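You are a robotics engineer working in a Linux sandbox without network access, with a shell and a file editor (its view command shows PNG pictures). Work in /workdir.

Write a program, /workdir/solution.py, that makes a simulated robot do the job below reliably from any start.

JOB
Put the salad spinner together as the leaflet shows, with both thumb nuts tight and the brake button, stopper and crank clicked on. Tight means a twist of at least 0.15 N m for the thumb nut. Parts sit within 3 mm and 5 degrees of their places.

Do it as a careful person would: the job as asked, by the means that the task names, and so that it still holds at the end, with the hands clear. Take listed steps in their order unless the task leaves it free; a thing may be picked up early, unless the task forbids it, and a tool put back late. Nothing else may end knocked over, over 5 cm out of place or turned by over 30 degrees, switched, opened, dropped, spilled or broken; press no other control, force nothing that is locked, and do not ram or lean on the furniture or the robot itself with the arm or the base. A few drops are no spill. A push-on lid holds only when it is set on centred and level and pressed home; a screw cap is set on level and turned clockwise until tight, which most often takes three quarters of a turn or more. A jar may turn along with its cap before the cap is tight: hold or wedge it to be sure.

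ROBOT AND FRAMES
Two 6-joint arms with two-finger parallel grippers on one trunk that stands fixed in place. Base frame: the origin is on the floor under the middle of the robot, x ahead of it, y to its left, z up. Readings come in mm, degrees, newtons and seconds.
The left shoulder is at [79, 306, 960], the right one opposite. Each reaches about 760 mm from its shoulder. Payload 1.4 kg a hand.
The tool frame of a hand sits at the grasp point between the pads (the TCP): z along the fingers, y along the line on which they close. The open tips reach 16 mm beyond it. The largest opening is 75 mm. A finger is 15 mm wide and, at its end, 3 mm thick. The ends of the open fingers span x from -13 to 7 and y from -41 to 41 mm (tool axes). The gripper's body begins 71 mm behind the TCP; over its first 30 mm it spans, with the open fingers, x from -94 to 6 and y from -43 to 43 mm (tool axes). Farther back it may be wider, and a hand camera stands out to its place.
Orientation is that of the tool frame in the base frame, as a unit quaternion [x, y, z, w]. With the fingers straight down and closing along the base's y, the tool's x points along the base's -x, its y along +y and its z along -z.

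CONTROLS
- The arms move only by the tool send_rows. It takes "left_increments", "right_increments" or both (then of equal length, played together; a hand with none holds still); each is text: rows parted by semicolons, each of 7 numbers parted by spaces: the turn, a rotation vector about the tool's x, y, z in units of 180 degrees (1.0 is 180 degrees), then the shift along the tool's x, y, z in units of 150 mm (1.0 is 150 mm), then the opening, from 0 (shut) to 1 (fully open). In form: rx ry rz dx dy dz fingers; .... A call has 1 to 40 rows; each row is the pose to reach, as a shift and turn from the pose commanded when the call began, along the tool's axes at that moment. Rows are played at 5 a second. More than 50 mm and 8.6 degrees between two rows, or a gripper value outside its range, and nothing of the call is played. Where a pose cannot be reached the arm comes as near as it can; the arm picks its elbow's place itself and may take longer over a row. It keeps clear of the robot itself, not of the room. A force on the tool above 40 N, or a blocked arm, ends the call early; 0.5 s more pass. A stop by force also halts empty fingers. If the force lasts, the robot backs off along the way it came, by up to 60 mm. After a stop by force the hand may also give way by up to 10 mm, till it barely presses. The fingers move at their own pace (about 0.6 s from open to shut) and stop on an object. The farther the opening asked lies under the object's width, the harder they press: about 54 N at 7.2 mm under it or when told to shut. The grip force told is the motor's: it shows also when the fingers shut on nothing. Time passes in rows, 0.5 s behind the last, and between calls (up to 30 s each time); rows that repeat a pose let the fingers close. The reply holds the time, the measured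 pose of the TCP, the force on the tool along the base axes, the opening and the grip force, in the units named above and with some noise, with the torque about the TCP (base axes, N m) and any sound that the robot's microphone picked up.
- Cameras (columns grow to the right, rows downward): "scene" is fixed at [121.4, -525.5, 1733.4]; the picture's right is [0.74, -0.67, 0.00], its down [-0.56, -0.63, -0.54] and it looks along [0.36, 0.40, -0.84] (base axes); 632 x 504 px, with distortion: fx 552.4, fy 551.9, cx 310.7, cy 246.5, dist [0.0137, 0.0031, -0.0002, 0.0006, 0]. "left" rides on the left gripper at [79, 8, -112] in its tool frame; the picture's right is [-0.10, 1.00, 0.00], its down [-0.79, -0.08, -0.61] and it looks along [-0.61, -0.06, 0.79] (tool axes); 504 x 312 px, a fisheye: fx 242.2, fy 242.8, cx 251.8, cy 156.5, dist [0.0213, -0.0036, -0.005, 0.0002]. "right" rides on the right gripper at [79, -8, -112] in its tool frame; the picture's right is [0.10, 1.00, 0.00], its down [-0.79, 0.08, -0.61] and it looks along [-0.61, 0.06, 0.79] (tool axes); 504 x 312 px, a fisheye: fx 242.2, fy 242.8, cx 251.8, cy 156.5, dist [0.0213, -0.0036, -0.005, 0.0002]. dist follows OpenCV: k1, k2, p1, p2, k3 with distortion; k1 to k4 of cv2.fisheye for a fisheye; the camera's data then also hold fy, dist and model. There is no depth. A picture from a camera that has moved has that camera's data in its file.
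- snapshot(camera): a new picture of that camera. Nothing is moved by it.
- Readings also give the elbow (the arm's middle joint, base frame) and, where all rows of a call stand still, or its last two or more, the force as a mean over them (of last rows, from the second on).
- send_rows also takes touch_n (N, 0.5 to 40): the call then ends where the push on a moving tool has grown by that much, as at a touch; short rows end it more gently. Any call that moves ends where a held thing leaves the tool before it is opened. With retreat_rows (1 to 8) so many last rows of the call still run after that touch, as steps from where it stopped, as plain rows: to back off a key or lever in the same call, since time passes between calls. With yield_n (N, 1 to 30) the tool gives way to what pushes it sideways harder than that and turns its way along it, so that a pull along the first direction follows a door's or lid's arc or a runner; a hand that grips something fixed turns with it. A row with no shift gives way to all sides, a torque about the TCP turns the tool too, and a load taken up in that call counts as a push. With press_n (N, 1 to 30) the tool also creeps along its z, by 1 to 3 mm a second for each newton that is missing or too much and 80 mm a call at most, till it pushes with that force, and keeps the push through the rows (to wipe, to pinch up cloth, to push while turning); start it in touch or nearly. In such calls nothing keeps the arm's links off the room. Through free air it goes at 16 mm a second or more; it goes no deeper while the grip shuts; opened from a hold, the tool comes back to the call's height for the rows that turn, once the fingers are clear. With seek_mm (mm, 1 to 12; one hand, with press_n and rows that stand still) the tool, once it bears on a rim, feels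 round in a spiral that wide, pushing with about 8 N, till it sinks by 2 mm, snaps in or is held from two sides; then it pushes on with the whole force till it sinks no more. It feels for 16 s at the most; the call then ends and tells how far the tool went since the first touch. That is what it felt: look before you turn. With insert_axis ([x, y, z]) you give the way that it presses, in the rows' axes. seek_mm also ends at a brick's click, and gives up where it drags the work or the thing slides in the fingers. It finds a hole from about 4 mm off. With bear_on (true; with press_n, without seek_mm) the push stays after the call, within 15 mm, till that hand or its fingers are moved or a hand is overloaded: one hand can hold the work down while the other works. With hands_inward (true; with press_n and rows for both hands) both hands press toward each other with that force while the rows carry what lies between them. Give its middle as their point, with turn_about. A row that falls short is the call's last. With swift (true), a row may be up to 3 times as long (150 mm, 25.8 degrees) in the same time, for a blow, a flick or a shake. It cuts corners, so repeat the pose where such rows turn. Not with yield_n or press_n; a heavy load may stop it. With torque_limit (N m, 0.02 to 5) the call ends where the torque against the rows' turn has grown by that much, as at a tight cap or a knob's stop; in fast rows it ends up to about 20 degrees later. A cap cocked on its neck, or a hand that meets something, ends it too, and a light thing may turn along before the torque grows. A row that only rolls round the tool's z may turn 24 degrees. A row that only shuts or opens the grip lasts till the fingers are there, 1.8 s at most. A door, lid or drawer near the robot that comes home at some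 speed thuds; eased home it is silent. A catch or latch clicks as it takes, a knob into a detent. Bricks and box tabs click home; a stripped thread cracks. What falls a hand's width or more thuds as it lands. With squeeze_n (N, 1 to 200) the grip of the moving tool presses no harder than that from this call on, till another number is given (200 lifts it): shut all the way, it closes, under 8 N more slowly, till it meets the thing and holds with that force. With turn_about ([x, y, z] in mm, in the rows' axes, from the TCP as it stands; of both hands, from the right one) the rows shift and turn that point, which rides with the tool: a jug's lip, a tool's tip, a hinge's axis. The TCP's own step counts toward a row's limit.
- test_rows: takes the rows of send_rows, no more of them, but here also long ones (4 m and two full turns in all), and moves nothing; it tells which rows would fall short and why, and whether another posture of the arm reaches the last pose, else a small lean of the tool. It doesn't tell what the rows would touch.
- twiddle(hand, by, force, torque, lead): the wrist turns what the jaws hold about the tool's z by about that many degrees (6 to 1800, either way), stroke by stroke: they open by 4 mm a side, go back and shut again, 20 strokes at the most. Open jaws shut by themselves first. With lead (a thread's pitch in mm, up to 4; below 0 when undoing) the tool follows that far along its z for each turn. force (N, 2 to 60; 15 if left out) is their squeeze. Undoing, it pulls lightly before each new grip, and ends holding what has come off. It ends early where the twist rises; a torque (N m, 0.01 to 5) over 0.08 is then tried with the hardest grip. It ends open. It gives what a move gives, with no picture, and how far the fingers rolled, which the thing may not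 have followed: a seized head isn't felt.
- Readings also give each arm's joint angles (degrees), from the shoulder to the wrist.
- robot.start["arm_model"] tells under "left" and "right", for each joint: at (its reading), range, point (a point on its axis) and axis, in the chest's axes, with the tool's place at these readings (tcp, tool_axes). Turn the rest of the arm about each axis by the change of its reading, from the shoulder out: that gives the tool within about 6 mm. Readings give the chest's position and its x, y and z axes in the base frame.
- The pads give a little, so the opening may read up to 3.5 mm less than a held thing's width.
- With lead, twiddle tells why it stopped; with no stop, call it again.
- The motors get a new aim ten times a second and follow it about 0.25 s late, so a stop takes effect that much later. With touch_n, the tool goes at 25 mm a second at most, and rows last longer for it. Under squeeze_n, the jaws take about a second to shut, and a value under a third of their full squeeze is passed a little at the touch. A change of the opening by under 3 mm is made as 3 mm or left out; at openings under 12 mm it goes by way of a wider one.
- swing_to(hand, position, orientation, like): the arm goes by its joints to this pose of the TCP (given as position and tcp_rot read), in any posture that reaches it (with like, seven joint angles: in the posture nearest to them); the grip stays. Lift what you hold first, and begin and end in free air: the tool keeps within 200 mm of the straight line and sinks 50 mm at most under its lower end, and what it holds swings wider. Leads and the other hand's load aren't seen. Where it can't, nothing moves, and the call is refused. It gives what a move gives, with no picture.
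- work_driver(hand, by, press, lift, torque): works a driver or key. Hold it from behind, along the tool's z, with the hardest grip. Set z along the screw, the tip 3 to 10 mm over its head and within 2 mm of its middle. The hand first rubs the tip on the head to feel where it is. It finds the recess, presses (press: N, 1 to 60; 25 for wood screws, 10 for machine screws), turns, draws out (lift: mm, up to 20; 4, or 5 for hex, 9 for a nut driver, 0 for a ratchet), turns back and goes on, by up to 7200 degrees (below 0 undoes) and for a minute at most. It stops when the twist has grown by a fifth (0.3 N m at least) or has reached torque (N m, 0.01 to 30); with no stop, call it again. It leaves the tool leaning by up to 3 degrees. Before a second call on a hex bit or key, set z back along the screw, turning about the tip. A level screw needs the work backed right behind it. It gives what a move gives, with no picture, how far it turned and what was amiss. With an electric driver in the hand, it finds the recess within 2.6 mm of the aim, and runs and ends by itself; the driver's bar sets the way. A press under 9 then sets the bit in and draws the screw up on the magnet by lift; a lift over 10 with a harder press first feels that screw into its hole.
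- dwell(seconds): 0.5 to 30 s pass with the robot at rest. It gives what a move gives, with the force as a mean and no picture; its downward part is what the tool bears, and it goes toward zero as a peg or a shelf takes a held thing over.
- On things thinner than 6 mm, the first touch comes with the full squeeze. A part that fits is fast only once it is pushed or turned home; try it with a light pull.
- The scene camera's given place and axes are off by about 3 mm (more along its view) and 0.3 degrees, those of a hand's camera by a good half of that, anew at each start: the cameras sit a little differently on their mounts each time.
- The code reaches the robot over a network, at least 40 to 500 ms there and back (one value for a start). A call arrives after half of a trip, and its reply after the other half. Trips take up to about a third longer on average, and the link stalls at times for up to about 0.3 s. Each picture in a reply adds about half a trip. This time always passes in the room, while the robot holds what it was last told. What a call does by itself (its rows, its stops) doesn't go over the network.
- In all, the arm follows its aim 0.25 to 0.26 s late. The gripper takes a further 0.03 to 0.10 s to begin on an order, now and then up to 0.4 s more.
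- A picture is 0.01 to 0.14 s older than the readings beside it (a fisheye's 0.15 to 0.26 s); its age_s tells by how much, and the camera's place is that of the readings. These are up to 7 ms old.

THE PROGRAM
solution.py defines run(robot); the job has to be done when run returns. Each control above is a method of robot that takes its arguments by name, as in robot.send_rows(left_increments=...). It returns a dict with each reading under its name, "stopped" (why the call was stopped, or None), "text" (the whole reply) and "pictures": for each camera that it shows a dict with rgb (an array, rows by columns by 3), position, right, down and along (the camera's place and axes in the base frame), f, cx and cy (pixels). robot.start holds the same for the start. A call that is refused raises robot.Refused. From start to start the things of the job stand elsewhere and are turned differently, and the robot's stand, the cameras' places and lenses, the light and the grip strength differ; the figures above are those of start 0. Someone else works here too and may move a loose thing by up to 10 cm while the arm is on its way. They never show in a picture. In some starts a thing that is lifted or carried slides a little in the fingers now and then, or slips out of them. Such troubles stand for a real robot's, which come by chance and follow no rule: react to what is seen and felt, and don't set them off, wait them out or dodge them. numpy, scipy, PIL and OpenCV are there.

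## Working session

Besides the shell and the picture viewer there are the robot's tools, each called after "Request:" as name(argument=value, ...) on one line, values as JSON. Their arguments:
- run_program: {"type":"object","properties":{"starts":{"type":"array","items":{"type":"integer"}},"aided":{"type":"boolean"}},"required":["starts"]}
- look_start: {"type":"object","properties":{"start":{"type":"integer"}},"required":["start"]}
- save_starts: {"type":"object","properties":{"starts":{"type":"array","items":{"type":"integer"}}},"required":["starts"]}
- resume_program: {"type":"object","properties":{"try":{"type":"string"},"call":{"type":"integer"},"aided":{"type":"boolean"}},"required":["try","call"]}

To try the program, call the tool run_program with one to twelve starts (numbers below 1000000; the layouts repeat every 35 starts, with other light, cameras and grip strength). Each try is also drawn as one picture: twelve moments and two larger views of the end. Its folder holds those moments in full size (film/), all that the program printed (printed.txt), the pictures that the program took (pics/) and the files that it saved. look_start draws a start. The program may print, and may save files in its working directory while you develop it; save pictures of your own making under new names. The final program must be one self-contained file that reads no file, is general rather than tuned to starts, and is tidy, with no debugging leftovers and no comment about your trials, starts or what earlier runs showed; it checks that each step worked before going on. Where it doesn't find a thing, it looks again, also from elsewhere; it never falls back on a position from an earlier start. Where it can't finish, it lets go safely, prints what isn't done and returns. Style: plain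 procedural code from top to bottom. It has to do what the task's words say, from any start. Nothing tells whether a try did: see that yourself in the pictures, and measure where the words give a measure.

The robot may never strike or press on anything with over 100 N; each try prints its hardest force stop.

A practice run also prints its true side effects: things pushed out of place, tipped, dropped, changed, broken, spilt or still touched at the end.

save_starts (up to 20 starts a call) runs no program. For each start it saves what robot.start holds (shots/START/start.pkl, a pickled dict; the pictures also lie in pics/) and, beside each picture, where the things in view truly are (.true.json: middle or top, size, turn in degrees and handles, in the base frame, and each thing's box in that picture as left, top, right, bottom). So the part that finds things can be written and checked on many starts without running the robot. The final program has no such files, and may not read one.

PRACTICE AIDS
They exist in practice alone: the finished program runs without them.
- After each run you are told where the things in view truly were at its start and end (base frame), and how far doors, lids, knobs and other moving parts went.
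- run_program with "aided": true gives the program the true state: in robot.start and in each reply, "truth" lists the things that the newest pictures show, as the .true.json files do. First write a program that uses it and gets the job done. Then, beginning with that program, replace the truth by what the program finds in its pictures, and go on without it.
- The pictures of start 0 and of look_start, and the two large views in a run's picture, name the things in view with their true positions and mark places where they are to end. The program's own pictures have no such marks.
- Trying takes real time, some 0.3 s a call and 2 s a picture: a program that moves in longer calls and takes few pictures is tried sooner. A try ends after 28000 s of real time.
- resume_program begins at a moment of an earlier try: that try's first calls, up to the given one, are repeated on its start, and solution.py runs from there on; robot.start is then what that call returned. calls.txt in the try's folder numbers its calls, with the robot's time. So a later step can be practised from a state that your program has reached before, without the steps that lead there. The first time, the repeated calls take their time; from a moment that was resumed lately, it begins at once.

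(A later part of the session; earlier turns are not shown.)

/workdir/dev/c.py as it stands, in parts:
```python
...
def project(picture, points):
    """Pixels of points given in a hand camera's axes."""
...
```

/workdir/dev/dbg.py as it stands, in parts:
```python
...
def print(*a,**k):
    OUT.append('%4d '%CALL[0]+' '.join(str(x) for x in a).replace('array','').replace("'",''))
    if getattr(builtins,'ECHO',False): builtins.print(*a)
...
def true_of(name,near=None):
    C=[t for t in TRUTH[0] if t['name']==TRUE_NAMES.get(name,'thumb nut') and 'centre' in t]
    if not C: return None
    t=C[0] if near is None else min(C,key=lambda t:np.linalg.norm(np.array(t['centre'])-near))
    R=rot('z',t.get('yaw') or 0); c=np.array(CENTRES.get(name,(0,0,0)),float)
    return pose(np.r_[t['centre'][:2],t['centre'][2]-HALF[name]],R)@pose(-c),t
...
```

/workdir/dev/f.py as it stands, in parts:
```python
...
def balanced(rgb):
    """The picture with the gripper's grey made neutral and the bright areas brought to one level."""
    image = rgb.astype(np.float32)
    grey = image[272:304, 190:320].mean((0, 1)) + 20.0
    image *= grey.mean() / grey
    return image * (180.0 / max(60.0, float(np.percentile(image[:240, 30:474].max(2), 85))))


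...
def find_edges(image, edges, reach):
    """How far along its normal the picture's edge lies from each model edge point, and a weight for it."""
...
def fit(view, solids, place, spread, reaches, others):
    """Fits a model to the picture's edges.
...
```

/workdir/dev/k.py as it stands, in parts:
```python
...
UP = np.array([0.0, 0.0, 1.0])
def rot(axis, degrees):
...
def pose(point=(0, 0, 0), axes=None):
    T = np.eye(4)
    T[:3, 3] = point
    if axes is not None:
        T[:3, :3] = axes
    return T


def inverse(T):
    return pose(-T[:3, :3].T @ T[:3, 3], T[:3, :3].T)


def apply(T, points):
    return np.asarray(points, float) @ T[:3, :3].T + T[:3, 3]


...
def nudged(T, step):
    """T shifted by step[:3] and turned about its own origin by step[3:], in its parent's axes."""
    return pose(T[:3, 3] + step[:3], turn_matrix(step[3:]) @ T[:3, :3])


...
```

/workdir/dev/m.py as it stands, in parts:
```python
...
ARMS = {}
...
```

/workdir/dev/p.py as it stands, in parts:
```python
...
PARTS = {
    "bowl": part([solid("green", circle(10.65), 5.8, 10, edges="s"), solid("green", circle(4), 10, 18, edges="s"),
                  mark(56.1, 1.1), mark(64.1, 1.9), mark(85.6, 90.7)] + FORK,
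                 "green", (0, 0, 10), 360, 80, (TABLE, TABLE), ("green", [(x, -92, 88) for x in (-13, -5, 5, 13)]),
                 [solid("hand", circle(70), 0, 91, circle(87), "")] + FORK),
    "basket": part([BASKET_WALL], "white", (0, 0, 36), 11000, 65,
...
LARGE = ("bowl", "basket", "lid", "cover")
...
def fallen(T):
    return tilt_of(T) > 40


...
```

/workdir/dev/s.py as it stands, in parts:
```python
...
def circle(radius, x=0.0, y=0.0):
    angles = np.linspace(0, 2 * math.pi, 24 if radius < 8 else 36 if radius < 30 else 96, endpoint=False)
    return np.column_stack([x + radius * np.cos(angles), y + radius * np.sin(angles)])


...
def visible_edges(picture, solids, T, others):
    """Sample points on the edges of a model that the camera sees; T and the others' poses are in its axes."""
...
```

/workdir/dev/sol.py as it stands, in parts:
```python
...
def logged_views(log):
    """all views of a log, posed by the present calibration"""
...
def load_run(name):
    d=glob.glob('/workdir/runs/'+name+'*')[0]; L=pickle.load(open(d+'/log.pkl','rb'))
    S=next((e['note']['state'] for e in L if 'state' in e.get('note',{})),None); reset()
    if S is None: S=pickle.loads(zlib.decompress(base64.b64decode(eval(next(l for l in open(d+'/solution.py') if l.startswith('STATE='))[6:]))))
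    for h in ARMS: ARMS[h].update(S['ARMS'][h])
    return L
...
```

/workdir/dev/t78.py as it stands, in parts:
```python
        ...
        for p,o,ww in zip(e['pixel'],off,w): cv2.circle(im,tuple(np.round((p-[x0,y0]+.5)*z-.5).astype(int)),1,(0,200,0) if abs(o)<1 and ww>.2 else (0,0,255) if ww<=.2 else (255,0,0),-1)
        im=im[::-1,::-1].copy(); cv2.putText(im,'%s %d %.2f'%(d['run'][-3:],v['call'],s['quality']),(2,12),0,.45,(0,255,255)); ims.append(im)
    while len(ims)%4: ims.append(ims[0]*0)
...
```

```bash
cd /workdir/runs; sed -n '/== cover/,$p' 045_start235/out.txt | cut -c1-200 | head -70
```

```text
 307 == cover call 307 t 778.6
 310   look first nut right (q0.94, ([-2.1,  1. , -0. , -0. , -0. , -0. ]), E[-1.4 0.9 -0.0 y0 t0])
 310 plan first nut right cost 2.4 grip [ 0.  0. 18.] q [-13.  51. -13. -65.   3.  -4.] [ 47.  47. -29. -45.   3.  -3.] tilt 24
 312   pick look first nut q0.94 [ 0.1 -1.5 -0.  -0.  -0.  -0. ] E[-1.3 -0.6 -0.0 y0 t0]
 314   pick look first nut q0.91 [ 0.2 -0.  -0.  -0.  -0.  -0. ] E[-1.2 -0.6 0.2 y0 t0]
 315     off [ 2.69 -1.86] [-6.3 -0.1  0.3  0.1]
 316     off [-0.24  0.07] [-7.2  0.4  1.  -0. ]
 318   lowered 2 [-0.1 -0.3 -0.8 -0.3 -0.2 -0. ] [-0.8, 0.6, 1.2]
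 321   held first nut q0.60  [ 0.4 -1.1  0.  -0.  -0.9  0. ] gap 23.4 E[-3.8 0.2 1.5 y0 t6]
 323   held first nut q0.51  [-0.   0.3  0.   0.2  0.   0. ] gap 23.4 E[-1.0 -2.8 4.9 y0 t9]
 323   base lid (q0.81, ([ 1.2, -0.8,  1.9,  1. ,  0.2, -0.1]), E[1.8 -0.0 1.6 y0 t0])
 325   held first nut q0.57  [-0.1  0.   0.   0.4  0.3  0. ] gap 23.4 E[-2.1 -2.7 5.0 y0 t7]
 325   base lid (q0.76, ([-0.9,  0.9,  0.1,  0. ,  0.4, -0.3]), E[0.9 0.7 2.5 y-0 t0])
 327     arrive [1.7 1.9 4.8]
 328     arrive [-0.6 -0.9 -3.9]
 328     off [0.16 0.55] [-3.1 -0.3  0.5 -0. ]
 332   lowered 4 [ 1.4  1.8  0.2  0.2 -0.3  0.1] [0.0, 1.0, 5.1]
 333     press 0 4.0 [ 4.1  4.2 10.8  1.  -1.1  0. ] F [-1.2, -1.8, -0.6] 
 334     press 2 4.0 [ 1.5  2.1 -2.2 -0.1 -0.2  0.2] F [0.8, 0.5, -0.7] 
 335     press 2 0.0 [ 2.8  1.2 -3.5  0.3 -0.5  0. ] F [1.9, 1.3, 1.4] 
 336     press 3 0.0 [ 2.2  1.5 -4.5  0.2 -0.5  0.1] F [1.3, 1.5, 0.5] 
 336   insert first nut try 0 0 0 height -4.5
 338   !! None thud
 342   base lid (q0.87, ([-0.8, -0.7, -2.3,  0.2,  0.1,  1. ]), E[1.3 0.0 0.3 y-0 t0])
 342   check first nut left q0.03 [ 0.1 -0.1  0.   0.   0.  -0. ] R[85.0 33.2 -108.0 y70 t90]
 344   base lid (q0.88, ([ 1.2,  1. , -0.8,  0.4,  0.2,  0.1]), E[2.5 0.9 -0.3 y-0 t0])
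 344   check first nut left q0.06 [ 1.1 -3.9 -0.   0.  -0.   0. ] R[85.0 33.2 -108.0 y70 t90]
 346   base lid (q0.89, ([-2.3, -1.2,  0.7,  0.2,  0.2, -0.2]), E[0.2 -0.3 0.8 y-0 t0])
 346   check first nut left q0.09 [ 0.1 -0.   0.  -0.   0.  -0. ] R[85.0 33.2 -108.0 y70 t90]
 346 trouble: the first nut doesnt show in its place
 351   look lid left (q0.87, ([ 0.9,  0.3, -1.1,  0.2,  0.2,  0.1]), E[1.1 0.0 -0.1 y-0 t0])
 353   look first nut left (q0.74, ([  89.2,   18.4, -100.5,  -27.7,  -93.1, -128.4]), E[5.9 -17.9 8.5 y0 t90])
 355   look first nut left (q0.71, ([-0.7,  0.5,  0. ,  0. , -0. ,  1.8]), E[5.2 -17.4 8.5 y0 t90])
 357   look first nut left (q0.78, ([ -18.4,   22.6,    5.7,  -11.2,   16. , -103. ]), E[-13.2 5.2 14.2 y0 t90])
 363   examine first nut 90:0.75 73:0.63 E[-12.8 4.8 14.2 y0 t90]
 363 trouble: neither hand can take the first nut to its place
 368   look lid left (q0.86, ([ 0.9,  1.1,  0.5,  0.2, -0. ,  0.2]), E[2.0 1.1 0.3 y-0 t0])
 370   look first nut left (q0.75, ([-1. , -1. ,  0. ,  0. ,  0. , -1.1]), E[-13.7 3.8 14.2 y0 t90])
 372   look first nut left (q0.66, ([1.1, 1.8, 0. , 0. , 0. , 1.2]), E[-12.6 5.6 14.2 y0 t90])
 378   examine first nut 90:0.71 73:0.65 E[-13.5 2.6 14.2 y0 t90]
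 378 trouble: neither hand can take the first nut to its place
 383   look lid left (q0.87, ([-0.5, -0.8, -0. ,  0.2, -0. , -0. ]), E[1.5 0.4 0.3 y-0 t0])
 385   look first nut left (q0.71, ([-0.4,  1.2,  0. , -0. , -0. , -5.2]), E[-13.9 3.8 14.2 y0 t90])
 387   look first nut left (q0.70, ([ 0.2, -0.2,  0. , -0. , -0. ,  0. ]), E[-13.7 3.6 14.2 y0 t90])
 393   examine first nut 90:0.77 73:0.64 E[-13.7 3.6 14.2 y0 t90]
 393 trouble: neither hand can take the first nut to its place
 398   look lid left (q0.86, ([ 0.1,  0.1,  0.1,  0.3, -0. ,  0.1]), E[1.6 0.5 0.4 y-0 t0])
 400   look first nut left (q0.62, ([-0.5,  0. ,  0. , -0. , -0. , -0.2]), E[-14.1 3.7 14.2 y0 t90])
 402   look first nut left (q0.78, ([ 0.1,  0.2,  0. ,  0. ,  0. , -0.9]), E[-14.0 3.8 14.2 y0 t90])
 408   examine first nut 90:0.77 73:0.71 0:0.40 E[-13.0 5.9 14.2 y0 t90]
 408 trouble: neither hand can take the first nut to its place
 413   look lid left (q0.90, ([-0.1,  0.4,  0. ,  0.2,  0.1, -0. ]), E[1.6 0.9 0.4 y-0 t0])
 415   look first nut left (q0.70, ([-0.7, -2. ,  0. , -0. ,  0. , -0.4]), E[-13.6 3.9 14.2 y0 t90])
 417   look first nut left (q0.71, ([ 1.3,  1.5,  0. , -0. , -0. ,  0.8]), E[-12.3 5.4 14.2 y0 t90])
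 423   examine first nut 90:0.71 73:0.59 E[-12.0 7.0 14.1 y0 t90]
 423 trouble: neither hand can take the first nut to its place
 428   look lid left (q0.91, ([-0.1, -0.6, -0.2,  0.2,  0. , -0. ]), E[1.5 0.2 0.2 y-0 t0])
 430   look first nut left (q0.72, ([-1.8, -3.1,  0. , -0. , -0. ,  2.3]), E[-13.7 3.9 14.1 y0 t90])
 432   look first nut left (q0.71, ([-0.1, -1.2, -0. ,  0. ,  0. ,  4.7]), E[-13.8 2.7 14.1 y0 t90])
 438   examine first nut 90:0.71 73:0.60 E[-13.7 6.0 14.2 y0 t90]
 438 trouble: neither hand can take the first nut to its place
 443   look lid left (q0.87, ([-0.2, -0.3,  0.2,  0.3, -0.1, -0. ]), E[1.3 -0.0 0.4 y-0 t0])
 445   look first nut left (q0.78, ([-0.1, -2. ,  0. , -0. , -0. , -2.4]), E[-13.8 4.0 14.2 y0 t90])
 447   look first nut left (q0.69, ([-0. ,  0.8,  0. , -0. , -0. ,  0. ]), E[-13.8 4.8 14.2 y0 t90])
 453   examine first nut 90:0.76 73:0.68 E[-13.8 4.8 14.2 y0 t90]
 453 trouble: neither hand can take the first nut to its place
 457 Traceback (most recent call last):
  File "solution.py", line 2113, in run
    if not persist(robot,*step): persist(robot,clear_hands); raise Trouble(text)
                                                             ^^^^^^^^^^^^^^^^^^^
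```

```bash
cd /workdir/runs; awk '$1>=590 && $1<=720' 045_start241/out.txt | grep -v "  turn " | cut -c1-200 | head -90; echo; awk '$1<=215' 045_start241/out.txt | cut -c1-200 | head -40
```

```text
 597   base lid (q0.72, ([-0.2, -0.7, -1.8, -0.2,  0.6, -0.4]), E[0.3 -0.5 -0.2 y-0 t0])
 597   stroke left tilt 34 140 R[-0.6 -0.0 -3.0 y5 t0]
 598     arrive [ 0.   0.8 -6.1]
 599     arrive [ 3.9 -1.5  3.7]
 600     arrive [-2.9  1.5 -6.7]
 601     arrive [-3.1  1.   1.6]
 612   base lid (q0.83, ([-0.4,  2.4,  0.4, -0.2,  0.5,  0.7]), E[-0.1 -0.1 -0.2 y-0 t0])
 612   stroke left tilt 26 125 R[-0.2 -0.6 -4.0 y-133 t0]
 613     arrive [ 1.1 -0.5 -7.4]
 614     arrive [ 0.1  0.9 -1.4]
 624   base lid (q0.85, ([ 0.3,  0.6,  0.6, -0.3,  0.5,  0.1]), E[0.2 0.5 -0.0 y-0 t0])
 624   stroke left tilt 26 125 R[-1.0 -0.1 -4.0 y103 t0]
 625     arrive [ 2.2 -1.3  6.6]
 626     arrive [-1.2 -0.7  4.6]
 627     arrive [-1.5  0.7 -0.9]
 637   base lid (q0.82, ([-0.2,  0.4, -0. , -0.2,  0.5,  0.4]), E[-0.1 0.9 -0.5 y0 t0])
 637   stroke left tilt 26 125 R[-1.0 -0.1 -4.0 y-21 t0]
 638     arrive [-1.  -1.9  3.1]
 639     arrive [ 1.1 -1.1  6.8]
 640     arrive [ 2.3 -2.6  4.2]
 641     arrive [ -5.7   3.3 -14.9]
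 642     arrive [ 5.4 -1.5  4.3]
 652   base lid (q0.77, ([ 0.5, -2.4,  0.5, -0. ,  0.5, -0.8]), E[0.4 -0.5 -0.5 y-1 t0])
 652   stroke left tilt 26 130 R[0.4 0.2 -5.0 y-146 t0]
 653     arrive [-1.1  0.2 -7.3]
 654     arrive [ 5.3 -1.6  8.2]
 655     arrive [-5.6  2.5 -7.2]
 656     arrive [ 1.4 -1.2  5.4]
 657 trouble: the first nut isnt on its stud
 662   look lid left (q0.87, ([ 2.5,  2.2,  1.8, -0.7, -0.3, -0.9]), E[0.8 0.8 1.0 y-1 t0])
 664   base lid (q0.78, ([ 0.4,  0.7, -0.9, -0.1,  0.5,  0.3]), E[1.2 1.5 0.1 y-0 t0])
 664   stroke left tilt 26 120 R[0.3 -0.6 -5.0 y-149 t0]
 666     arrive [-3.2  1.6 -5.3]
 667     arrive [ 1.4 -2.5  8.3]
 668     arrive [-1.   2.1 -4.7]
 669     arrive [ 3.  -0.6 13.8]
 670     arrive [ 2.8 -0.6  1.8]
 680   base lid (q0.67, ([-1.6, -1.5, -1.9, -0. ,  1.1, -0.2]), E[-0.4 0.1 -2.2 y0 t0])
 680   stroke left tilt 26 120 R[-0.1 0.1 -5.0 y93 t0]
 681     arrive [ -4.8   5.6 -17.7]
 682     arrive [ -3.2   1.  -12.7]
 683     arrive [ 6.9 -3.2 18.2]
 684     arrive [ -3.9  -1.6 -10. ]
 685     arrive [-0.6  0.2  3.9]
 695   base lid (q0.76, ([ 0.4,  0.1,  2.6, -0. ,  0.8,  0.6]), E[1.0 0.1 -0.2 y0 t0])
 695   stroke left tilt 26 125 R[-0.0 0.8 -5.0 y-26 t0]
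 696     arrive [ -0.6   0.2 -10.6]
 697     arrive [3.5 0.8 6.5]
 698     arrive [ 4.3 -2.8 11.6]
 699     arrive [ -5.6   2.  -10.3]
 700     arrive [-0.6  1.5 -1. ]
 710   base lid (q0.75, ([-0.2,  0.2,  3.2, -0.2,  0.5,  0.5]), E[1.8 -0.7 2.5 y1 t0])
 710   stroke left tilt 26 125 R[-0.6 -0.0 -6.0 y-150 t0]
 711     arrive [ 4.9 -1.9 14.6]
 712     arrive [-4.5  2.1 -9.3]
 713     arrive [-0.5 -0.4 -3.4]

  49 spells [(bowl, rrrrrrrlllllrl), (cover, llllllll), (lid, rrrrrrr)]
  49   candidate 2.39 [422. -34. 740.] E[-0.2 0.7 -0.0 y0 t0]
  49   candidate 1.07 [ 455. -182.  744.] E[33.5 -147.4 4.0 y0 t0]
  49   candidate 1.07 [ 510. -224.  744.] E[88.2 -189.3 4.0 y0 t0]
  49   candidate 0.90 [687. 217. 744.] E[264.6 251.7 4.0 y0 t0]
  49   candidate 0.83 [616. 279. 740.] E[194.2 313.6 -0.0 y0 t0]
  49   candidate 0.79 [457. 289. 744.] E[35.3 323.9 4.0 y0 t0]
  49   candidate 0.76 [341. -34. 744.] E[-81.4 1.0 4.0 y0 t0]
  52   look spring right (q0.91, ([ 1.1, -0.5,  0. ,  0. ,  0. ,  0. ]), E[0.9 0.2 -0.0 y0 t0])
  54   look spring right (q0.91, ([-1.8,  2.5,  0. , -0. , -0. ,  0. ]), E[-0.9 2.7 -0.0 y0 t0])
  54 == table call 54 t 103.0
  84 trouble: the basket wasnt found
 116 trouble: the basket wasnt found
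 148 trouble: the basket wasnt found
 180 trouble: the basket wasnt found
 189   look basket left (q0.58, ([-2.4, -3.9,  2.7,  0.3, -0.9, -0. ]), E[2.3 0.6 0.6 y89 t0])
 191   look basket left (q0.76, ([-0. ,  1.5, -1.9,  1.1, -0.2,  0. ]), E[2.3 2.1 -1.4 y89 t0])
 191 vs truth: lid [ 0.5 -0.2 -0.6] y0.1; bowl [0.4 0.5 0. ] y0.1; cover [0.3 0.6 0. ] y-0.3; drive gear [3.6 0.4 0. ]; idler gear [0.9 1.3 0. ]; pinion [2.2 1.2 0. ]; crank [-0.4  1.1  0. ] y-0.1; bu
 191 == parts call 191 t 324.5
 193   look bowl left (q0.83, ([ 2.4,  2.2,  0.3, -0.5, -0.1, -0.2]), E[2.7 2.6 0.8 y-0 t0])
 193 sites 336 now 526 best 152 [595.  47.] 76
 193 plan bowl left cost 51.6 grip [14.5  82.23 74.  ] q [-30.  49. -22. -36.  25.  94.] [-19.  53. -29. -50. -11.  -5.] tilt 26
 193   to [530.  20.] -15
 195   pick look bowl q0.78 [-1.9 -2.2 -0.8  0.1  0.2  0.4] E[0.8 0.4 -0.0 y0 t0]
 197   pick look bowl q0.76 [-0.8 -0.7  0.  -0.1  0.2 -0.2] E[0.1 -0.3 0.0 y-0 t0]
 198     off [ 1.75 -0.08] [-5.6  0.4  0.2  0.2]
 199     off [0.04 0.07] [-7.4  0.4  0.7  0. ]
 201   lowered 2 [-0.2  0.8 -1.2  0.1  0.2  0.1] [-1.2, 0.3, -0.5]
 204   held bowl q0.28  [-0.9  1.4 -1.4 -0.4  0.2 -0.6] gap 3.3 E[1.0 3.4 -5.8 y2 t2]
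 206   held bowl q0.28  [-1.   1.3 -1.6  0.3  0.8 -0.7] gap 3.3 E[1.1 0.3 -5.6 y3 t5]
 209     press 0 0.0 [-9.4  8.8 -1.2  1.6  1.2 -0. ] F [-1.9, 1.6, 0.3] 
 210     press 2 0.0 [-9.4  9.2 -1.8  1.6  1.2 -0.1] F [-1.1, 0.4, 1.5] 
 215   look bowl left (q0.81, ([-3.8,  0.9,  1.2, -0.6,  0.1, -4.2]), E[2.3 0.8 2.0 y-0 t0])
 215 sites 72 now 204 best 153 [517.  31.] -19
 215 plan bowl left cost 1.5 grip [-78.46  28.56  74.  ] q [-27.  35.   2. -51.   6.  75.] [-19.  47. -19. -42.  -4.  27.] tilt 13
 215   to [517.  31.] -60
```

```bash
cd /workdir/dev; python3 ov.py 045_start235 "[314,321,323,325]" "first nut" 3 50 1; cp /tmp/a.png /tmp/b.png; cd ../runs; grep -h "insert .* nut" 04[0-5]_*/out.txt | awk '{print $NF}' | sort -n | tr '\n' ' '; echo; grep -h "held .* nut" 04[015]_*/out.txt | awk '{print $5, $NF}' | sed 's/q//;s/t//;s/]//' | sort -n | awk '{printf "%s/%s ",$1,$2}' | cut -c1-1500
```

```text
-4.5 -3.1 -3.1 -2.8 -2.6 -2.5 -2.4 -2.4 -2.2 -2.1 -1.7 -1.7 -1.7 -1.6 -1.4 -1.4 -1.4 -1.4 -1.4 -1.3 -1.3 -1.3 -1.3 -1.2 -1.2 -1.2 -1.1 -1.1 -1.1 -1.1 -1.0 -1.0 -1.0 -0.9 -0.9 -0.8 -0.8 -0.7 -0.7 -0.7 -0.6 -0.6 -0.5 -0.4 -0.4 -0.4 -0.3 -0.3 -0.3 -0.2 -0.1 -0.1 -0.0 0.1 0.2 0.2 0.2 0.3 0.4 0.5 0.6 0.6 0.6 0.6 0.7 1.1 1.3 1.4 4.1 
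0.48/1 0.49/1 0.51/9 0.54/1 0.54/2 0.55/1 0.56/1 0.56/1 0.57/7 0.59/1 0.60/6 0.61/0 0.62/1 0.65/1 0.65/1 0.65/1 0.65/2 0.66/1 0.66/1 0.66/1 0.67/1 0.67/1 0.69/1 0.70/1 0.70/1 0.70/2 0.70/2 0.70/2 0.71/2 0.72/1 0.72/2 0.73/1 0.73/2 0.74/2 0.76/1 0.77/1 0.77/1 0.77/1 0.77/2 0.78/1 0.78/1 0.79/0 0.79/2 0.79/3 0.80/1 0.80/1 0.80/2 0.81/1 0.81/1 0.81/1 0.81/2 0.81/2 0.82/1 0.82/2 0.82/2 0.82/2 0.82/3 0.82/3 0.83/1 0.83/1 0.83/2 0.83/2 0.83/2 0.83/2 0.84/1 0.84/2 0.84/2 0.85/1 0.86/1 0.86/1 0.86/2 0.86/2 0.86/2 0.86/3 0.87/1 0.87/1 0.87/1 0.87/2 0.87/2 0.87/2 0.87/3 0.88/1 0.88/2 0.89/1 0.89/1 0.89/1 0.89/1 0.89/1 0.89/1 0.89/2 0.89/2 0.89/2 0.89/2 0.89/2 0.90/0 0.90/0 0.90/0 0.90/0 0.90/1 0.90/1 0.90/1 0.90/2 0.90/2 0.90/2 0.90/2 0.90/2 0.90/2 0.90/2 0.91/1 0.91/1 0.91/1 0.91/1 0.91/1 0.91/1 0.91/1 0.91/1 0.91/1 0.91/1 0.91/1 0.91/2 0.91/2 0.91/2 0.91/2 0.91/2 0.91/2 0.91/2 0.91/2 0.91/2 0.91/3 0.91/4 0.92/1 0.92/1 0.92/3 0.92/3 0.92/3 0.93/0 0.93/1 0.93/1 0.93/1 0.93/1 0.93/1 0.93/1 0.93/2 0.93/2 0.93/2 0.93/2 0.93/3 0.94/0 0.94/0 0.94/0 0.94/0 0.94/1 0.94/1 0.94/1 0.94/1 0.94/1 0.94/1 0.94/1 0.94/1 0.94/1 0.94/1 0.94/1 0.94/1 0.94/1 0.94/1 0.94/1 0.94/1 0.94/1 0.94/1 0.94/1 0.94/1 0.94/1 0.94/1 0.94/1 0.94/2 0.94/2 0.94/2 0.94/2 0.94/2 0.94/2 0.94/2 0.94/2 0.94/2 0.94/2 0.94/2 0.94/2 0.94/2 0.94/2 0.94/2 0.94/2 0.94/2 0.94/2 0.94/2 0.94/2 0.94/3 0.94/3 0.94/3 0.94/3 0.94/3 0.94/5 0.95/1 0.95/2 0.95/2 0.95/3 0.95/3 0.95/4 
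```

View /tmp/b.png

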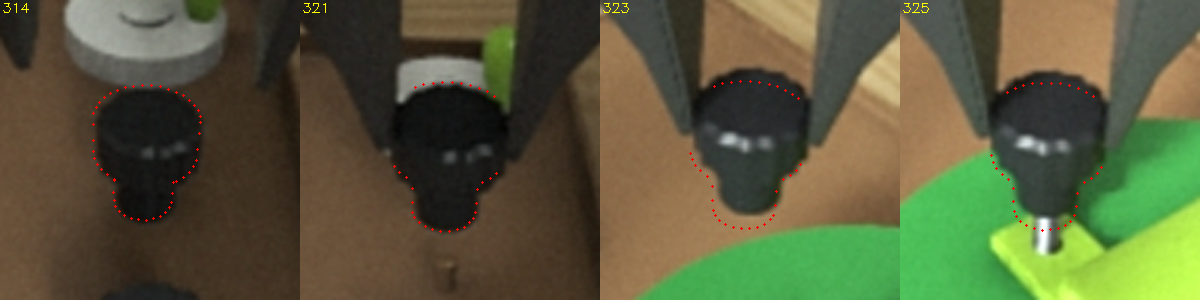

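```bash
cd /workdir/dev; cat > t80.py <<'E'
from sol import *
data=[]
for d in sorted(glob.glob('/workdir/runs/04[01245]_start*')):
    try: L=load_run(os.path.basename(d))
    except Exception as e: continue
    for v in logged_views(L):
        pre=L[v['call']].get('pre')
        if not pre or not v['truth'] or not pre['held'] or pre['held']['name'] in LARGE: continue
        if fallen(pre['held']['origin']): continue
        TRUTH[0]=v['truth']; name=pre['held']['name']; r=true_of(name,v['tool'][:3,3])
        if r: data.append(dict(run=os.path.basename(d),v=v,T=r[0],t=r[1],name=name,pre=pre,errors=ARMS[v['side']]['errors'].copy()))
pickle.dump(data,open('/tmp/held.pkl','wb')); print(len(data))
import collections
for n in sorted({d['name'] for d in data}):
    t=[d['t'].get('tilt') or 0 for d in data if d['name']==n]; print(n,len(t),np.percentile(t,[50,90,99,100]))
E
python3 t80.py; cat > t81.py <<'E'
from sol import *
data=pickle.load(open('/tmp/held.pkl','rb'))
def run(d,pivots):
    v=d['v']; held=d['pre']['held']; name=d['name']; guess=v['tool']@held['place']; eye=v['camera']
    line = guess[:3, 3] - eye[:3, 3]
    across = np.cross(line, UP) / np.linalg.norm(np.cross(line, UP))
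    ways = np.column_stack([across, np.cross(across, line) / np.linalg.norm(line), line / np.linalg.norm(line)])
    out=[]
    for p in pivots:
        g=v['tool']@pose((0,0,10),rot('y',p))@pose((0,0,-10))@held['place']
        x,_,q,_=fit(v,PARTS[name]['solids'],lambda x: inverse(eye)@nudged(g,np.r_[ways@x[:3],x[3:]]),[2,2,.01,1.5,1.5,.01],(6,4,3,2,2),[])
        out.append(q)
    return np.array(out)
if __name__=='__main__':
  for d in data:
    if 'nut' in d['name'] and ((d['t'].get('tilt') or 0)>3 or '235' in d['run'] or '234' in d['run'] or '233' in d['run']):
        print(d['run'],d['v']['call'],d['t']['tilt'],run(d,range(-24,25,6)))
E
python3 t81.py
```

```text
bash: 13853 Killed                     python3 t80.py
Traceback (most recent call last):
  File "/workdir/dev/t81.py", line 2, in <module>
    data=pickle.load(open('/tmp/held.pkl','rb'))
EOFError: Ran out of input
```

```bash
cd /workdir/dev; free -g | head -2; python3 - <<'E'
s=open('t80.py').read()
s=s.replace("if r: data.append(dict(run=os.path.basename(d),v=v,","v.pop('image')\n        if r and ('nut' in name or (r[1].get('tilt') or 0)>3 or len(data)%3==0 or np.random.rand()<.2): data.append(dict(run=os.path.basename(d),v=v,")
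s=s.replace("pre=pre,","pre=dict(held=pre['held'],stack=pre['stack']),")
open('t80.py','w').write(s)
s=open('t81.py').read()
s=s.replace("    line = guess","    v=dict(v,image=balanced(v['picture']['rgb']))\n    line = guess")
open('t81.py','w').write(s)
E
python3 t80.py; python3 t81.py
```

```text
               total        used        free      shared  buff/cache   available
Mem:               3           0           2           0           0           3
532
button 53 [1.   2.   2.96 4.  ]
crank 26 [2.   3.   3.75 4.  ]
drive gear 43 [1. 2. 2. 2.]
first nut 126 [2.   3.   6.75 9.  ]
idler gear 44 [1. 2. 2. 2.]
pinion 42 [1. 2. 2. 2.]
second nut 111 [1. 2. 3. 3.]
spring 38 [1.   2.   2.63 3.  ]
stopper 49 [2. 4. 5. 5.]
040_start62 354 4 [0.41 0.42 0.59 0.8  0.94 0.74 0.56 0.38 0.36]
040_start62 369 5 [0.32 0.42 0.54 0.73 0.94 0.88 0.59 0.41 0.39]
045_start233 337 2 [0.44 0.42 0.52 0.87 0.94 0.65 0.55 0.51 0.17]
045_start233 339 1 [0.35 0.44 0.46 0.84 0.94 0.71 0.53 0.49 0.17]
045_start233 341 2 [0.42 0.44 0.5  0.7  0.91 0.76 0.61 0.39 0.22]
045_start233 562 1 [0.59 0.46 0.56 0.72 0.87 0.61 0.33 0.36 0.26]
045_start233 564 1 [0.57 0.5  0.52 0.61 0.73 0.55 0.36 0.24 0.22]
045_start233 566 1 [0.57 0.48 0.44 0.57 0.77 0.58 0.39 0.32 0.31]
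045_start234 281 2 [0.56 0.59 0.62 0.67 0.94 0.79 0.76 0.56 0.21]
045_start234 283 1 [0.6  0.54 0.62 0.64 0.94 0.74 0.71 0.58 0.21]
045_start234 285 2 [0.49 0.57 0.59 0.64 0.91 0.79 0.71 0.53 0.26]
045_start234 492 2 [0.68 0.56 0.67 0.66 0.94 0.81 0.52 0.3  0.11]
045_start234 494 0 [0.65 0.59 0.67 0.63 0.9  0.81 0.47 0.36 0.14]
045_start234 496 0 [0.61 0.54 0.65 0.63 0.9  0.69 0.47 0.36 0.22]
045_start235 321 6 [0.52 0.45 0.91 0.91 0.6  0.39 0.37 0.51 0.39]
045_start235 323 9 [0.48 0.53 0.88 0.83 0.51 0.4  0.31 0.21 0.14]
045_start235 325 7 [0.52 0.56 0.85 0.77 0.57 0.5  0.4  0.24 0.41]
045_start241 493 4 [0.47 0.5  0.68 0.78 0.95 0.83 0.79 0.47 0.35]
```

```bash
cd /workdir/dev; cat > t82.py <<'E'
from t81 import *
P=[0,-5,5,-10,10,-16,16,-24,24]
for d in data:
    q0=run(d,[0])[0]
    if q0>0.85: continue
    q=run(d,P); k=q.argmax()
    if q[k]>q[0]+0.07: print(d['name'],d['run'],d['v']['call'],'true',d['t']['tilt'],'best',P[k],q)
E
time python3 t82.py
```

```text
pinion 040_start42 200 true 1 best -10 [0.66 0.76 0.67 0.79 0.6  0.59 0.43 0.48 0.46]
first nut 040_start42 337 true 1 best 5 [0.74 0.68 0.83 0.62 0.76 0.65 0.66 0.58 0.27]
second nut 040_start42 569 true 2 best 10 [0.79 0.65 0.82 0.68 0.91 0.54 0.74 0.5  0.56]
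second nut 040_start42 573 true 1 best 16 [0.53 0.59 0.58 0.61 0.56 0.61 0.62 0.56 0.59]
spring 040_start42 807 true 1 best -24 [0.69 0.69 0.66 0.69 0.56 0.69 0.59 0.87 0.59]
stopper 040_start42 887 true 2 best -16 [0.55 0.72 0.7  0.77 0.77 0.93 0.62 0.71 0.38]
stopper 040_start42 889 true 2 best -16 [0.66 0.66 0.65 0.76 0.63 0.86 0.66 0.61 0.47]
stopper 040_start45 870 true 4 best -24 [0.61 0.59 0.58 0.59 0.54 0.74 0.58 0.87 0.35]
stopper 040_start45 874 true 1 best -16 [0.64 0.65 0.64 0.75 0.47 0.94 0.63 0.9  0.42]
first nut 040_start54 311 true 2 best -10 [0.62 0.68 0.65 0.79 0.66 0.5  0.53 0.43 0.36]
first nut 040_start54 313 true 1 best -10 [0.66 0.76 0.62 0.82 0.63 0.52 0.56 0.53 0.35]
second nut 040_start54 552 true 2 best 10 [0.73 0.55 0.81 0.53 0.84 0.54 0.76 0.45 0.62]
second nut 040_start54 556 true 1 best 10 [0.53 0.52 0.56 0.5  0.61 0.46 0.52 0.43 0.18]
first nut 040_start62 350 true 1 best -5 [0.62 0.76 0.56 0.58 0.49 0.34 0.41 0.39 0.33]
first nut 040_start62 352 true 1 best -5 [0.62 0.74 0.5  0.62 0.54 0.59 0.38 0.29 0.28]
spring 040_start62 807 true 2 best -24 [0.54 0.5  0.45 0.62 0.43 0.7  0.4  0.79 0.43]
drive gear 040_start64 243 true 0 best -10 [0.55 0.62 0.48 0.65 0.47 0.51 0.33 0.39 0.34]
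pinion 040_start69 176 true 2 best 5 [0.71 0.74 0.84 0.67 0.58 0.56 0.54 0.42 0.35]
drive gear 040_start69 239 true 1 best -10 [0.62 0.57 0.58 0.72 0.45 0.65 0.42 0.42 0.34]
button 040_start69 792 true 1 best 5 [0.71 0.82 0.87 0.55 0.76 0.5  0.22 0.43 0.22]
stopper 040_start69 839 true 1 best -10 [0.65 0.72 0.62 0.81 0.52 0.78 0.46 0.69 0.55]
stopper 040_start69 913 true 3 best -10 [0.72 0.92 0.62 0.93 0.58 0.86 0.58 0.43 0.44]
stopper 040_start69 926 true 2 best -10 [0.64 0.92 0.62 0.93 0.5  0.86 0.5  0.45 0.37]
stopper 040_start69 956 true 2 best -10 [0.64 0.92 0.62 0.92 0.54 0.82 0.5  0.52 0.44]
stopper 040_start69 958 true 4 best -5 [0.76 0.92 0.81 0.89 0.73 0.77 0.62 0.5  0.58]
stopper 040_start69 960 true 3 best -10 [0.76 0.92 0.62 0.92 0.58 0.82 0.46 0.45 0.38]
stopper 040_start69 972 true 4 best -10 [0.77 0.92 0.62 0.92 0.62 0.86 0.62 0.43 0.46]
stopper 040_start69 974 true 3 best -10 [0.8  0.92 0.65 0.92 0.54 0.82 0.44 0.43 0.44]
stopper 040_start69 1003 true 5 best -10 [0.76 0.88 0.69 0.89 0.58 0.69 0.5  0.43 0.44]
stopper 040_start69 1038 true 1 best -10 [0.56 0.68 0.5  0.93 0.48 0.91 0.43 0.86 0.46]
stopper 040_start69 1040 true 2 best -10 [0.6  0.76 0.54 0.88 0.46 0.87 0.38 0.55 0.48]
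stopper 040_start72 827 true 1 best -16 [0.59 0.64 0.55 0.56 0.55 0.85 0.64 0.85 0.27]
stopper 040_start72 831 true 2 best -16 [0.65 0.69 0.68 0.83 0.62 0.93 0.62 0.83 0.4 ]
spring 040_start74 894 true 2 best 16 [0.77 0.69 0.86 0.7  0.86 0.7  0.87 0.4  0.74]
stopper 040_start74 971 true 1 best -16 [0.61 0.7  0.68 0.88 0.59 0.89 0.5  0.69 0.63]
stopper 040_start76 858 true 1 best -10 [0.58 0.89 0.63 0.91 0.48 0.87 0.59 0.45 0.44]
idler gear 041_start108 201 true 2 best 5 [0.6  0.63 0.7  0.5  0.56 0.37 0.54 0.36 0.47]
stopper 041_start108 821 true 2 best -16 [0.76 0.78 0.6  0.88 0.54 0.9  0.59 0.86 0.52]
stopper 041_start110 846 true 1 best -10 [0.67 0.85 0.59 0.93 0.56 0.91 0.43 0.52 0.35]
stopper 041_start110 848 true 1 best -5 [0.69 0.92 0.59 0.92 0.56 0.82 0.46 0.48 0.37]
stopper 041_start117 861 true 1 best -5 [0.64 0.92 0.63 0.92 0.56 0.87 0.46 0.54 0.62]
stopper 041_start121 841 true 2 best -10 [0.71 0.83 0.71 0.93 0.66 0.8  0.61 0.55 0.45]
spring 041_start122 743 true 1 best 24 [0.56 0.6  0.6  0.6  0.62 0.23 0.62 0.08 0.65]
stopper 041_start122 810 true 1 best -5 [0.76 0.93 0.67 0.91 0.64 0.82 0.62 0.41 0.58]
pinion 041_start125 166 true 1 best 5 [0.73 0.67 0.83 0.44 0.61 0.4  0.53 0.62 0.52]
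drive gear 041_start125 240 true 0 best 5 [0.6  0.57 0.67 0.45 0.27 0.52 0.35 0.38 0.25]
button 041_start125 798 true 1 best 10 [0.67 0.52 0.72 0.28 0.75 0.28 0.52 0.28 0.44]
stopper 041_start125 831 true 2 best -10 [0.65 0.93 0.54 0.93 0.56 0.87 0.5  0.43 0.28]
drive gear 041_start126 245 true 2 best 5 [0.48 0.53 0.59 0.58 0.54 0.48 0.28 0.33 0.22]
idler gear 041_start128 202 true 1 best 5 [0.67 0.64 0.77 0.38 0.7  0.38 0.64 0.37 0.49]
stopper 041_start128 814 true 2 best -10 [0.61 0.66 0.57 0.92 0.48 0.89 0.61 0.78 0.63]
drive gear 041_start129 208 true 1 best -5 [0.54 0.67 0.51 0.46 0.52 0.51 0.36 0.64 0.22]
spring 041_start129 741 true 1 best 5 [0.57 0.6  0.67 0.44 0.48 0.4  0.5  0.27 0.5 ]
drive gear 041_start130 250 true 1 best -16 [0.46 0.47 0.5  0.46 0.37 0.57 0.25 0.35 0.25]
stopper 041_start130 867 true 1 best -16 [0.52 0.6  0.52 0.71 0.5  0.93 0.41 0.8  0.56]
stopper 041_start130 869 true 1 best -16 [0.55 0.63 0.55 0.68 0.47 0.93 0.43 0.87 0.63]
stopper 041_start131 1083 true 3 best -5 [0.78 0.92 0.64 0.91 0.56 0.87 0.59 0.41 0.46]
stopper 042_start205 326 true 4 best -10 [0.7  0.81 0.64 0.89 0.71 0.82 0.64 0.65 0.52]
button 042_start207 290 true 1 best 5 [0.79 0.66 0.86 0.64 0.69 0.51 0.54 0.28 0.36]
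button 042_start212 221 true 1 best -5 [0.75 0.86 0.82 0.48 0.66 0.44 0.26 0.38 0.15]
stopper 042_start216 347 true 4 best -10 [0.77 0.83 0.68 0.87 0.63 0.86 0.48 0.43 0.44]
drive gear 044_start220 240 true 2 best 5 [0.42 0.46 0.5  0.45 0.41 0.34 0.4  0.41 0.28]
stopper 044_start220 509 true 4 best -16 [0.5  0.52 0.41 0.56 0.44 0.58 0.33 0.5  0.29]
stopper 044_start221 482 true 1 best -24 [0.45 0.5  0.41 0.62 0.5  0.66 0.55 0.75 0.14]
drive gear 044_start223 241 true 1 best 5 [0.56 0.61 0.64 0.55 0.62 0.53 0.42 0.42 0.31]
drive gear 044_start223 243 true 2 best 5 [0.56 0.52 0.64 0.48 0.48 0.45 0.46 0.47 0.19]
drive gear 044_start223 257 true 2 best -10 [0.53 0.55 0.64 0.66 0.57 0.63 0.41 0.41 0.34]
stopper 044_start224 386 true 2 best -10 [0.72 0.83 0.66 0.93 0.63 0.91 0.43 0.47 0.35]
idler gear 044_start226 209 true 1 best 16 [0.54 0.59 0.56 0.63 0.71 0.51 0.73 0.4  0.5 ]
pinion 044_start229 154 true 1 best 5 [0.81 0.76 0.88 0.6  0.61 0.54 0.38 0.52 0.3 ]
pinion 045_start233 181 true 1 best 5 [0.74 0.74 0.84 0.7  0.72 0.53 0.6  0.48 0.38]
stopper 045_start233 867 true 1 best -16 [0.52 0.64 0.48 0.8  0.52 0.87 0.44 0.77 0.38]
stopper 045_start233 869 true 1 best -10 [0.58 0.65 0.48 0.92 0.52 0.91 0.44 0.87 0.44]
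spring 045_start234 708 true 1 best 24 [0.42 0.42 0.47 0.39 0.47 0.39 0.48 0.08 0.5 ]
pinion 045_start235 176 true 1 best 5 [0.61 0.59 0.77 0.42 0.59 0.45 0.6  0.47 0.67]
drive gear 045_start235 243 true 1 best 5 [0.64 0.37 0.74 0.43 0.55 0.53 0.42 0.31 0.3 ]
first nut 045_start235 321 true 6 best -10 [0.6  0.91 0.47 0.94 0.37 0.76 0.46 0.52 0.39]
first nut 045_start235 323 true 9 best -10 [0.51 0.63 0.44 0.91 0.31 0.79 0.2  0.48 0.14]
first nut 045_start235 325 true 7 best -10 [0.57 0.69 0.51 0.88 0.44 0.74 0.29 0.52 0.41]
pinion 045_start236 428 true 0 best -10 [0.62 0.64 0.72 0.73 0.62 0.51 0.48 0.53 0.38]
pinion 045_start236 432 true 1 best -10 [0.58 0.62 0.62 0.67 0.5  0.6  0.46 0.44 0.38]
stopper 045_start236 1055 true 2 best -10 [0.69 0.89 0.68 0.91 0.6  0.73 0.52 0.39 0.48]
stopper 045_start236 1057 true 2 best -5 [0.73 0.93 0.68 0.87 0.6  0.74 0.63 0.54 0.52]
spring 045_start237 789 true 0 best 10 [0.68 0.75 0.74 0.38 0.85 0.27 0.65 0.25 0.65]
spring 045_start237 803 true 1 best 24 [0.53 0.57 0.54 0.64 0.56 0.6  0.47 0.59 0.67]
stopper 045_start237 921 true 1 best -16 [0.46 0.43 0.48 0.55 0.32 0.57 0.27 0.5  0.19]
stopper 045_start237 923 true 1 best -24 [0.43 0.39 0.41 0.45 0.43 0.54 0.37 0.57 0.21]
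drive gear 045_start238 239 true 1 best -10 [0.59 0.66 0.53 0.68 0.55 0.62 0.38 0.45 0.36]
button 045_start238 826 true 1 best 5 [0.66 0.85 0.89 0.55 0.53 0.45 0.2  0.37 0.19]
pinion 045_start239 174 true 2 best 5 [0.73 0.75 0.82 0.56 0.81 0.5  0.49 0.52 0.41]
stopper 045_start239 820 true 1 best -5 [0.78 0.9  0.71 0.85 0.69 0.66 0.5  0.42 0.33]
pinion 045_start241 331 true 2 best 5 [0.71 0.7  0.78 0.57 0.56 0.45 0.61 0.56 0.45]
stopper 045_start242 854 true 5 best -10 [0.5  0.46 0.39 0.81 0.41 0.78 0.45 0.65 0.1 ]
stopper 045_start242 856 true 2 best -16 [0.48 0.52 0.41 0.56 0.37 0.59 0.33 0.52 0.36]
spring 045_start243 756 true 1 best -5 [0.47 0.65 0.54 0.65 0.42 0.29 0.55 0.43 0.45]
stopper 045_start243 830 true 1 best -5 [0.68 0.92 0.67 0.9  0.56 0.9  0.54 0.54 0.5 ]
stopper 045_start243 834 true 2 best -5 [0.83 0.92 0.61 0.86 0.6  0.81 0.54 0.52 0.41]
real	0m44.647s
user	0m43.604s
sys	0m1.166s
```

```bash
cd /workdir/dev; cat > t83.py <<'E'
from t81 import *
def show(items,name='/tmp/a.png',z=4,half=36,cols=4):
    ims=[]
    for d in items:
        v=d['v']; v=dict(v,image=balanced(v['picture']['rgb'])); held=d['pre']['held']; name_=d['name']; guess=v['tool']@held['place']; eye=v['camera']
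        line = guess[:3, 3] - eye[:3, 3]; across = np.cross(line, UP) / np.linalg.norm(np.cross(line, UP))
        ways = np.column_stack([across, np.cross(across, line) / np.linalg.norm(line), line / np.linalg.norm(line)])
        pl=lambda x: inverse(eye)@nudged(guess,np.r_[ways@x[:3],x[3:]])
        x,_,q,_=fit(v,PARTS[name_]['solids'],pl,[2,2,.01,1.5,1.5,.01],(6,4,3,2,2),[])
        c=project(v['picture'],apply(pl(x),PARTS[name_]['seed']*.8)); x0=int(c[0]-half); y0=int(c[1]-half)
        im=cv2.resize(np.clip(v['image']*1.2,0,255).astype(np.uint8)[y0:y0+2*half,x0:x0+2*half,::-1],None,fx=z,fy=z,interpolation=cv2.INTER_CUBIC)
        e=visible_edges(v['picture'],PARTS[name_]['solids'],pl(x),v['hand']); off,w=find_edges(v['image'],e,2)
        for p,o,ww in zip(e['pixel'],off,w): cv2.circle(im,tuple(np.round((p-[x0,y0]+.5)*z-.5).astype(int)),1,(0,255,0) if abs(o)<1 and ww>.2 else (255,255,255) if ww<=.2 else (255,0,0),-1)
        im=im[::-1,::-1].copy(); cv2.putText(im,'%s %d %.2f'%(d['run'][:3]+d['run'][9:],v['call'],q),(2,12),0,.45,(0,255,255)); ims.append(im)
    while len(ims)%cols: ims.append(ims[0]*0)
    cv2.imwrite(name,np.vstack([np.hstack(ims[i:i+cols]) for i in range(0,len(ims),cols)]))
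if __name__=='__main__':
    K=[('040_start42',569),('040_start42',573),('040_start54',313),('040_start62',352),('040_start45',874),('040_start69',1038),('041_start130',867),('045_start237',923),('045_start242',856),('045_start233',867),('044_start220',240),('041_start125',798)]
    show([d for d in data if (d['run'],d['v']['call']) in K])
E
python3 t83.py
```

```text
(no output)
```

View /tmp/a.png

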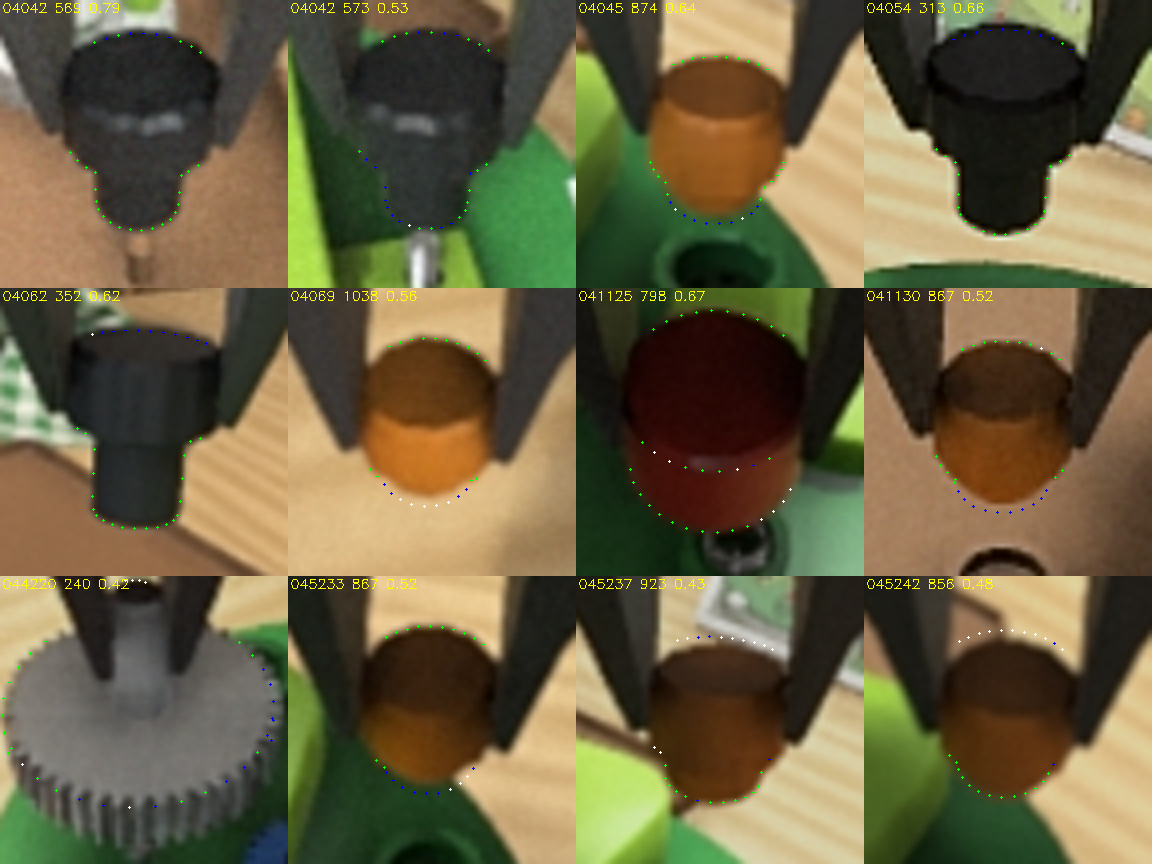

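```bash
cd /workdir/dev; cat > t84.py <<'E'
from sol import *
ims=[]
for run in ('044_start221','044_start224','044_start226','044_start227','044_start228','044_start225'):
    L=load_run(run); n=0
    for v in logged_views(L):
        pre=L[v['call']].get('pre')
        if pre and pre['held'] and pre['held']['name']=='stopper' and fallen(pre['held']['origin']) and n<2:
            n+=1; c=project(v['picture'],apply(inverse(v['camera'])@v['tool']@pre['held']['place'],(0,0,10))); half=30; z=5
            x0=int(c[0]-half); y0=int(c[1]-half)
            ims.append(cv2.resize(np.clip(v['image']*1.2,0,255).astype(np.uint8)[y0:y0+2*half,x0:x0+2*half,::-1],None,fx=z,fy=z,interpolation=cv2.INTER_CUBIC)[::-1,::-1])
ims=ims[:8]
while len(ims)%4: ims.append(ims[0]*0)
cv2.imwrite('/tmp/a.png',np.vstack([np.hstack(ims[i:i+4]) for i in range(0,len(ims),4)]))
E
python3 t84.py
```

```text
(no output)
```

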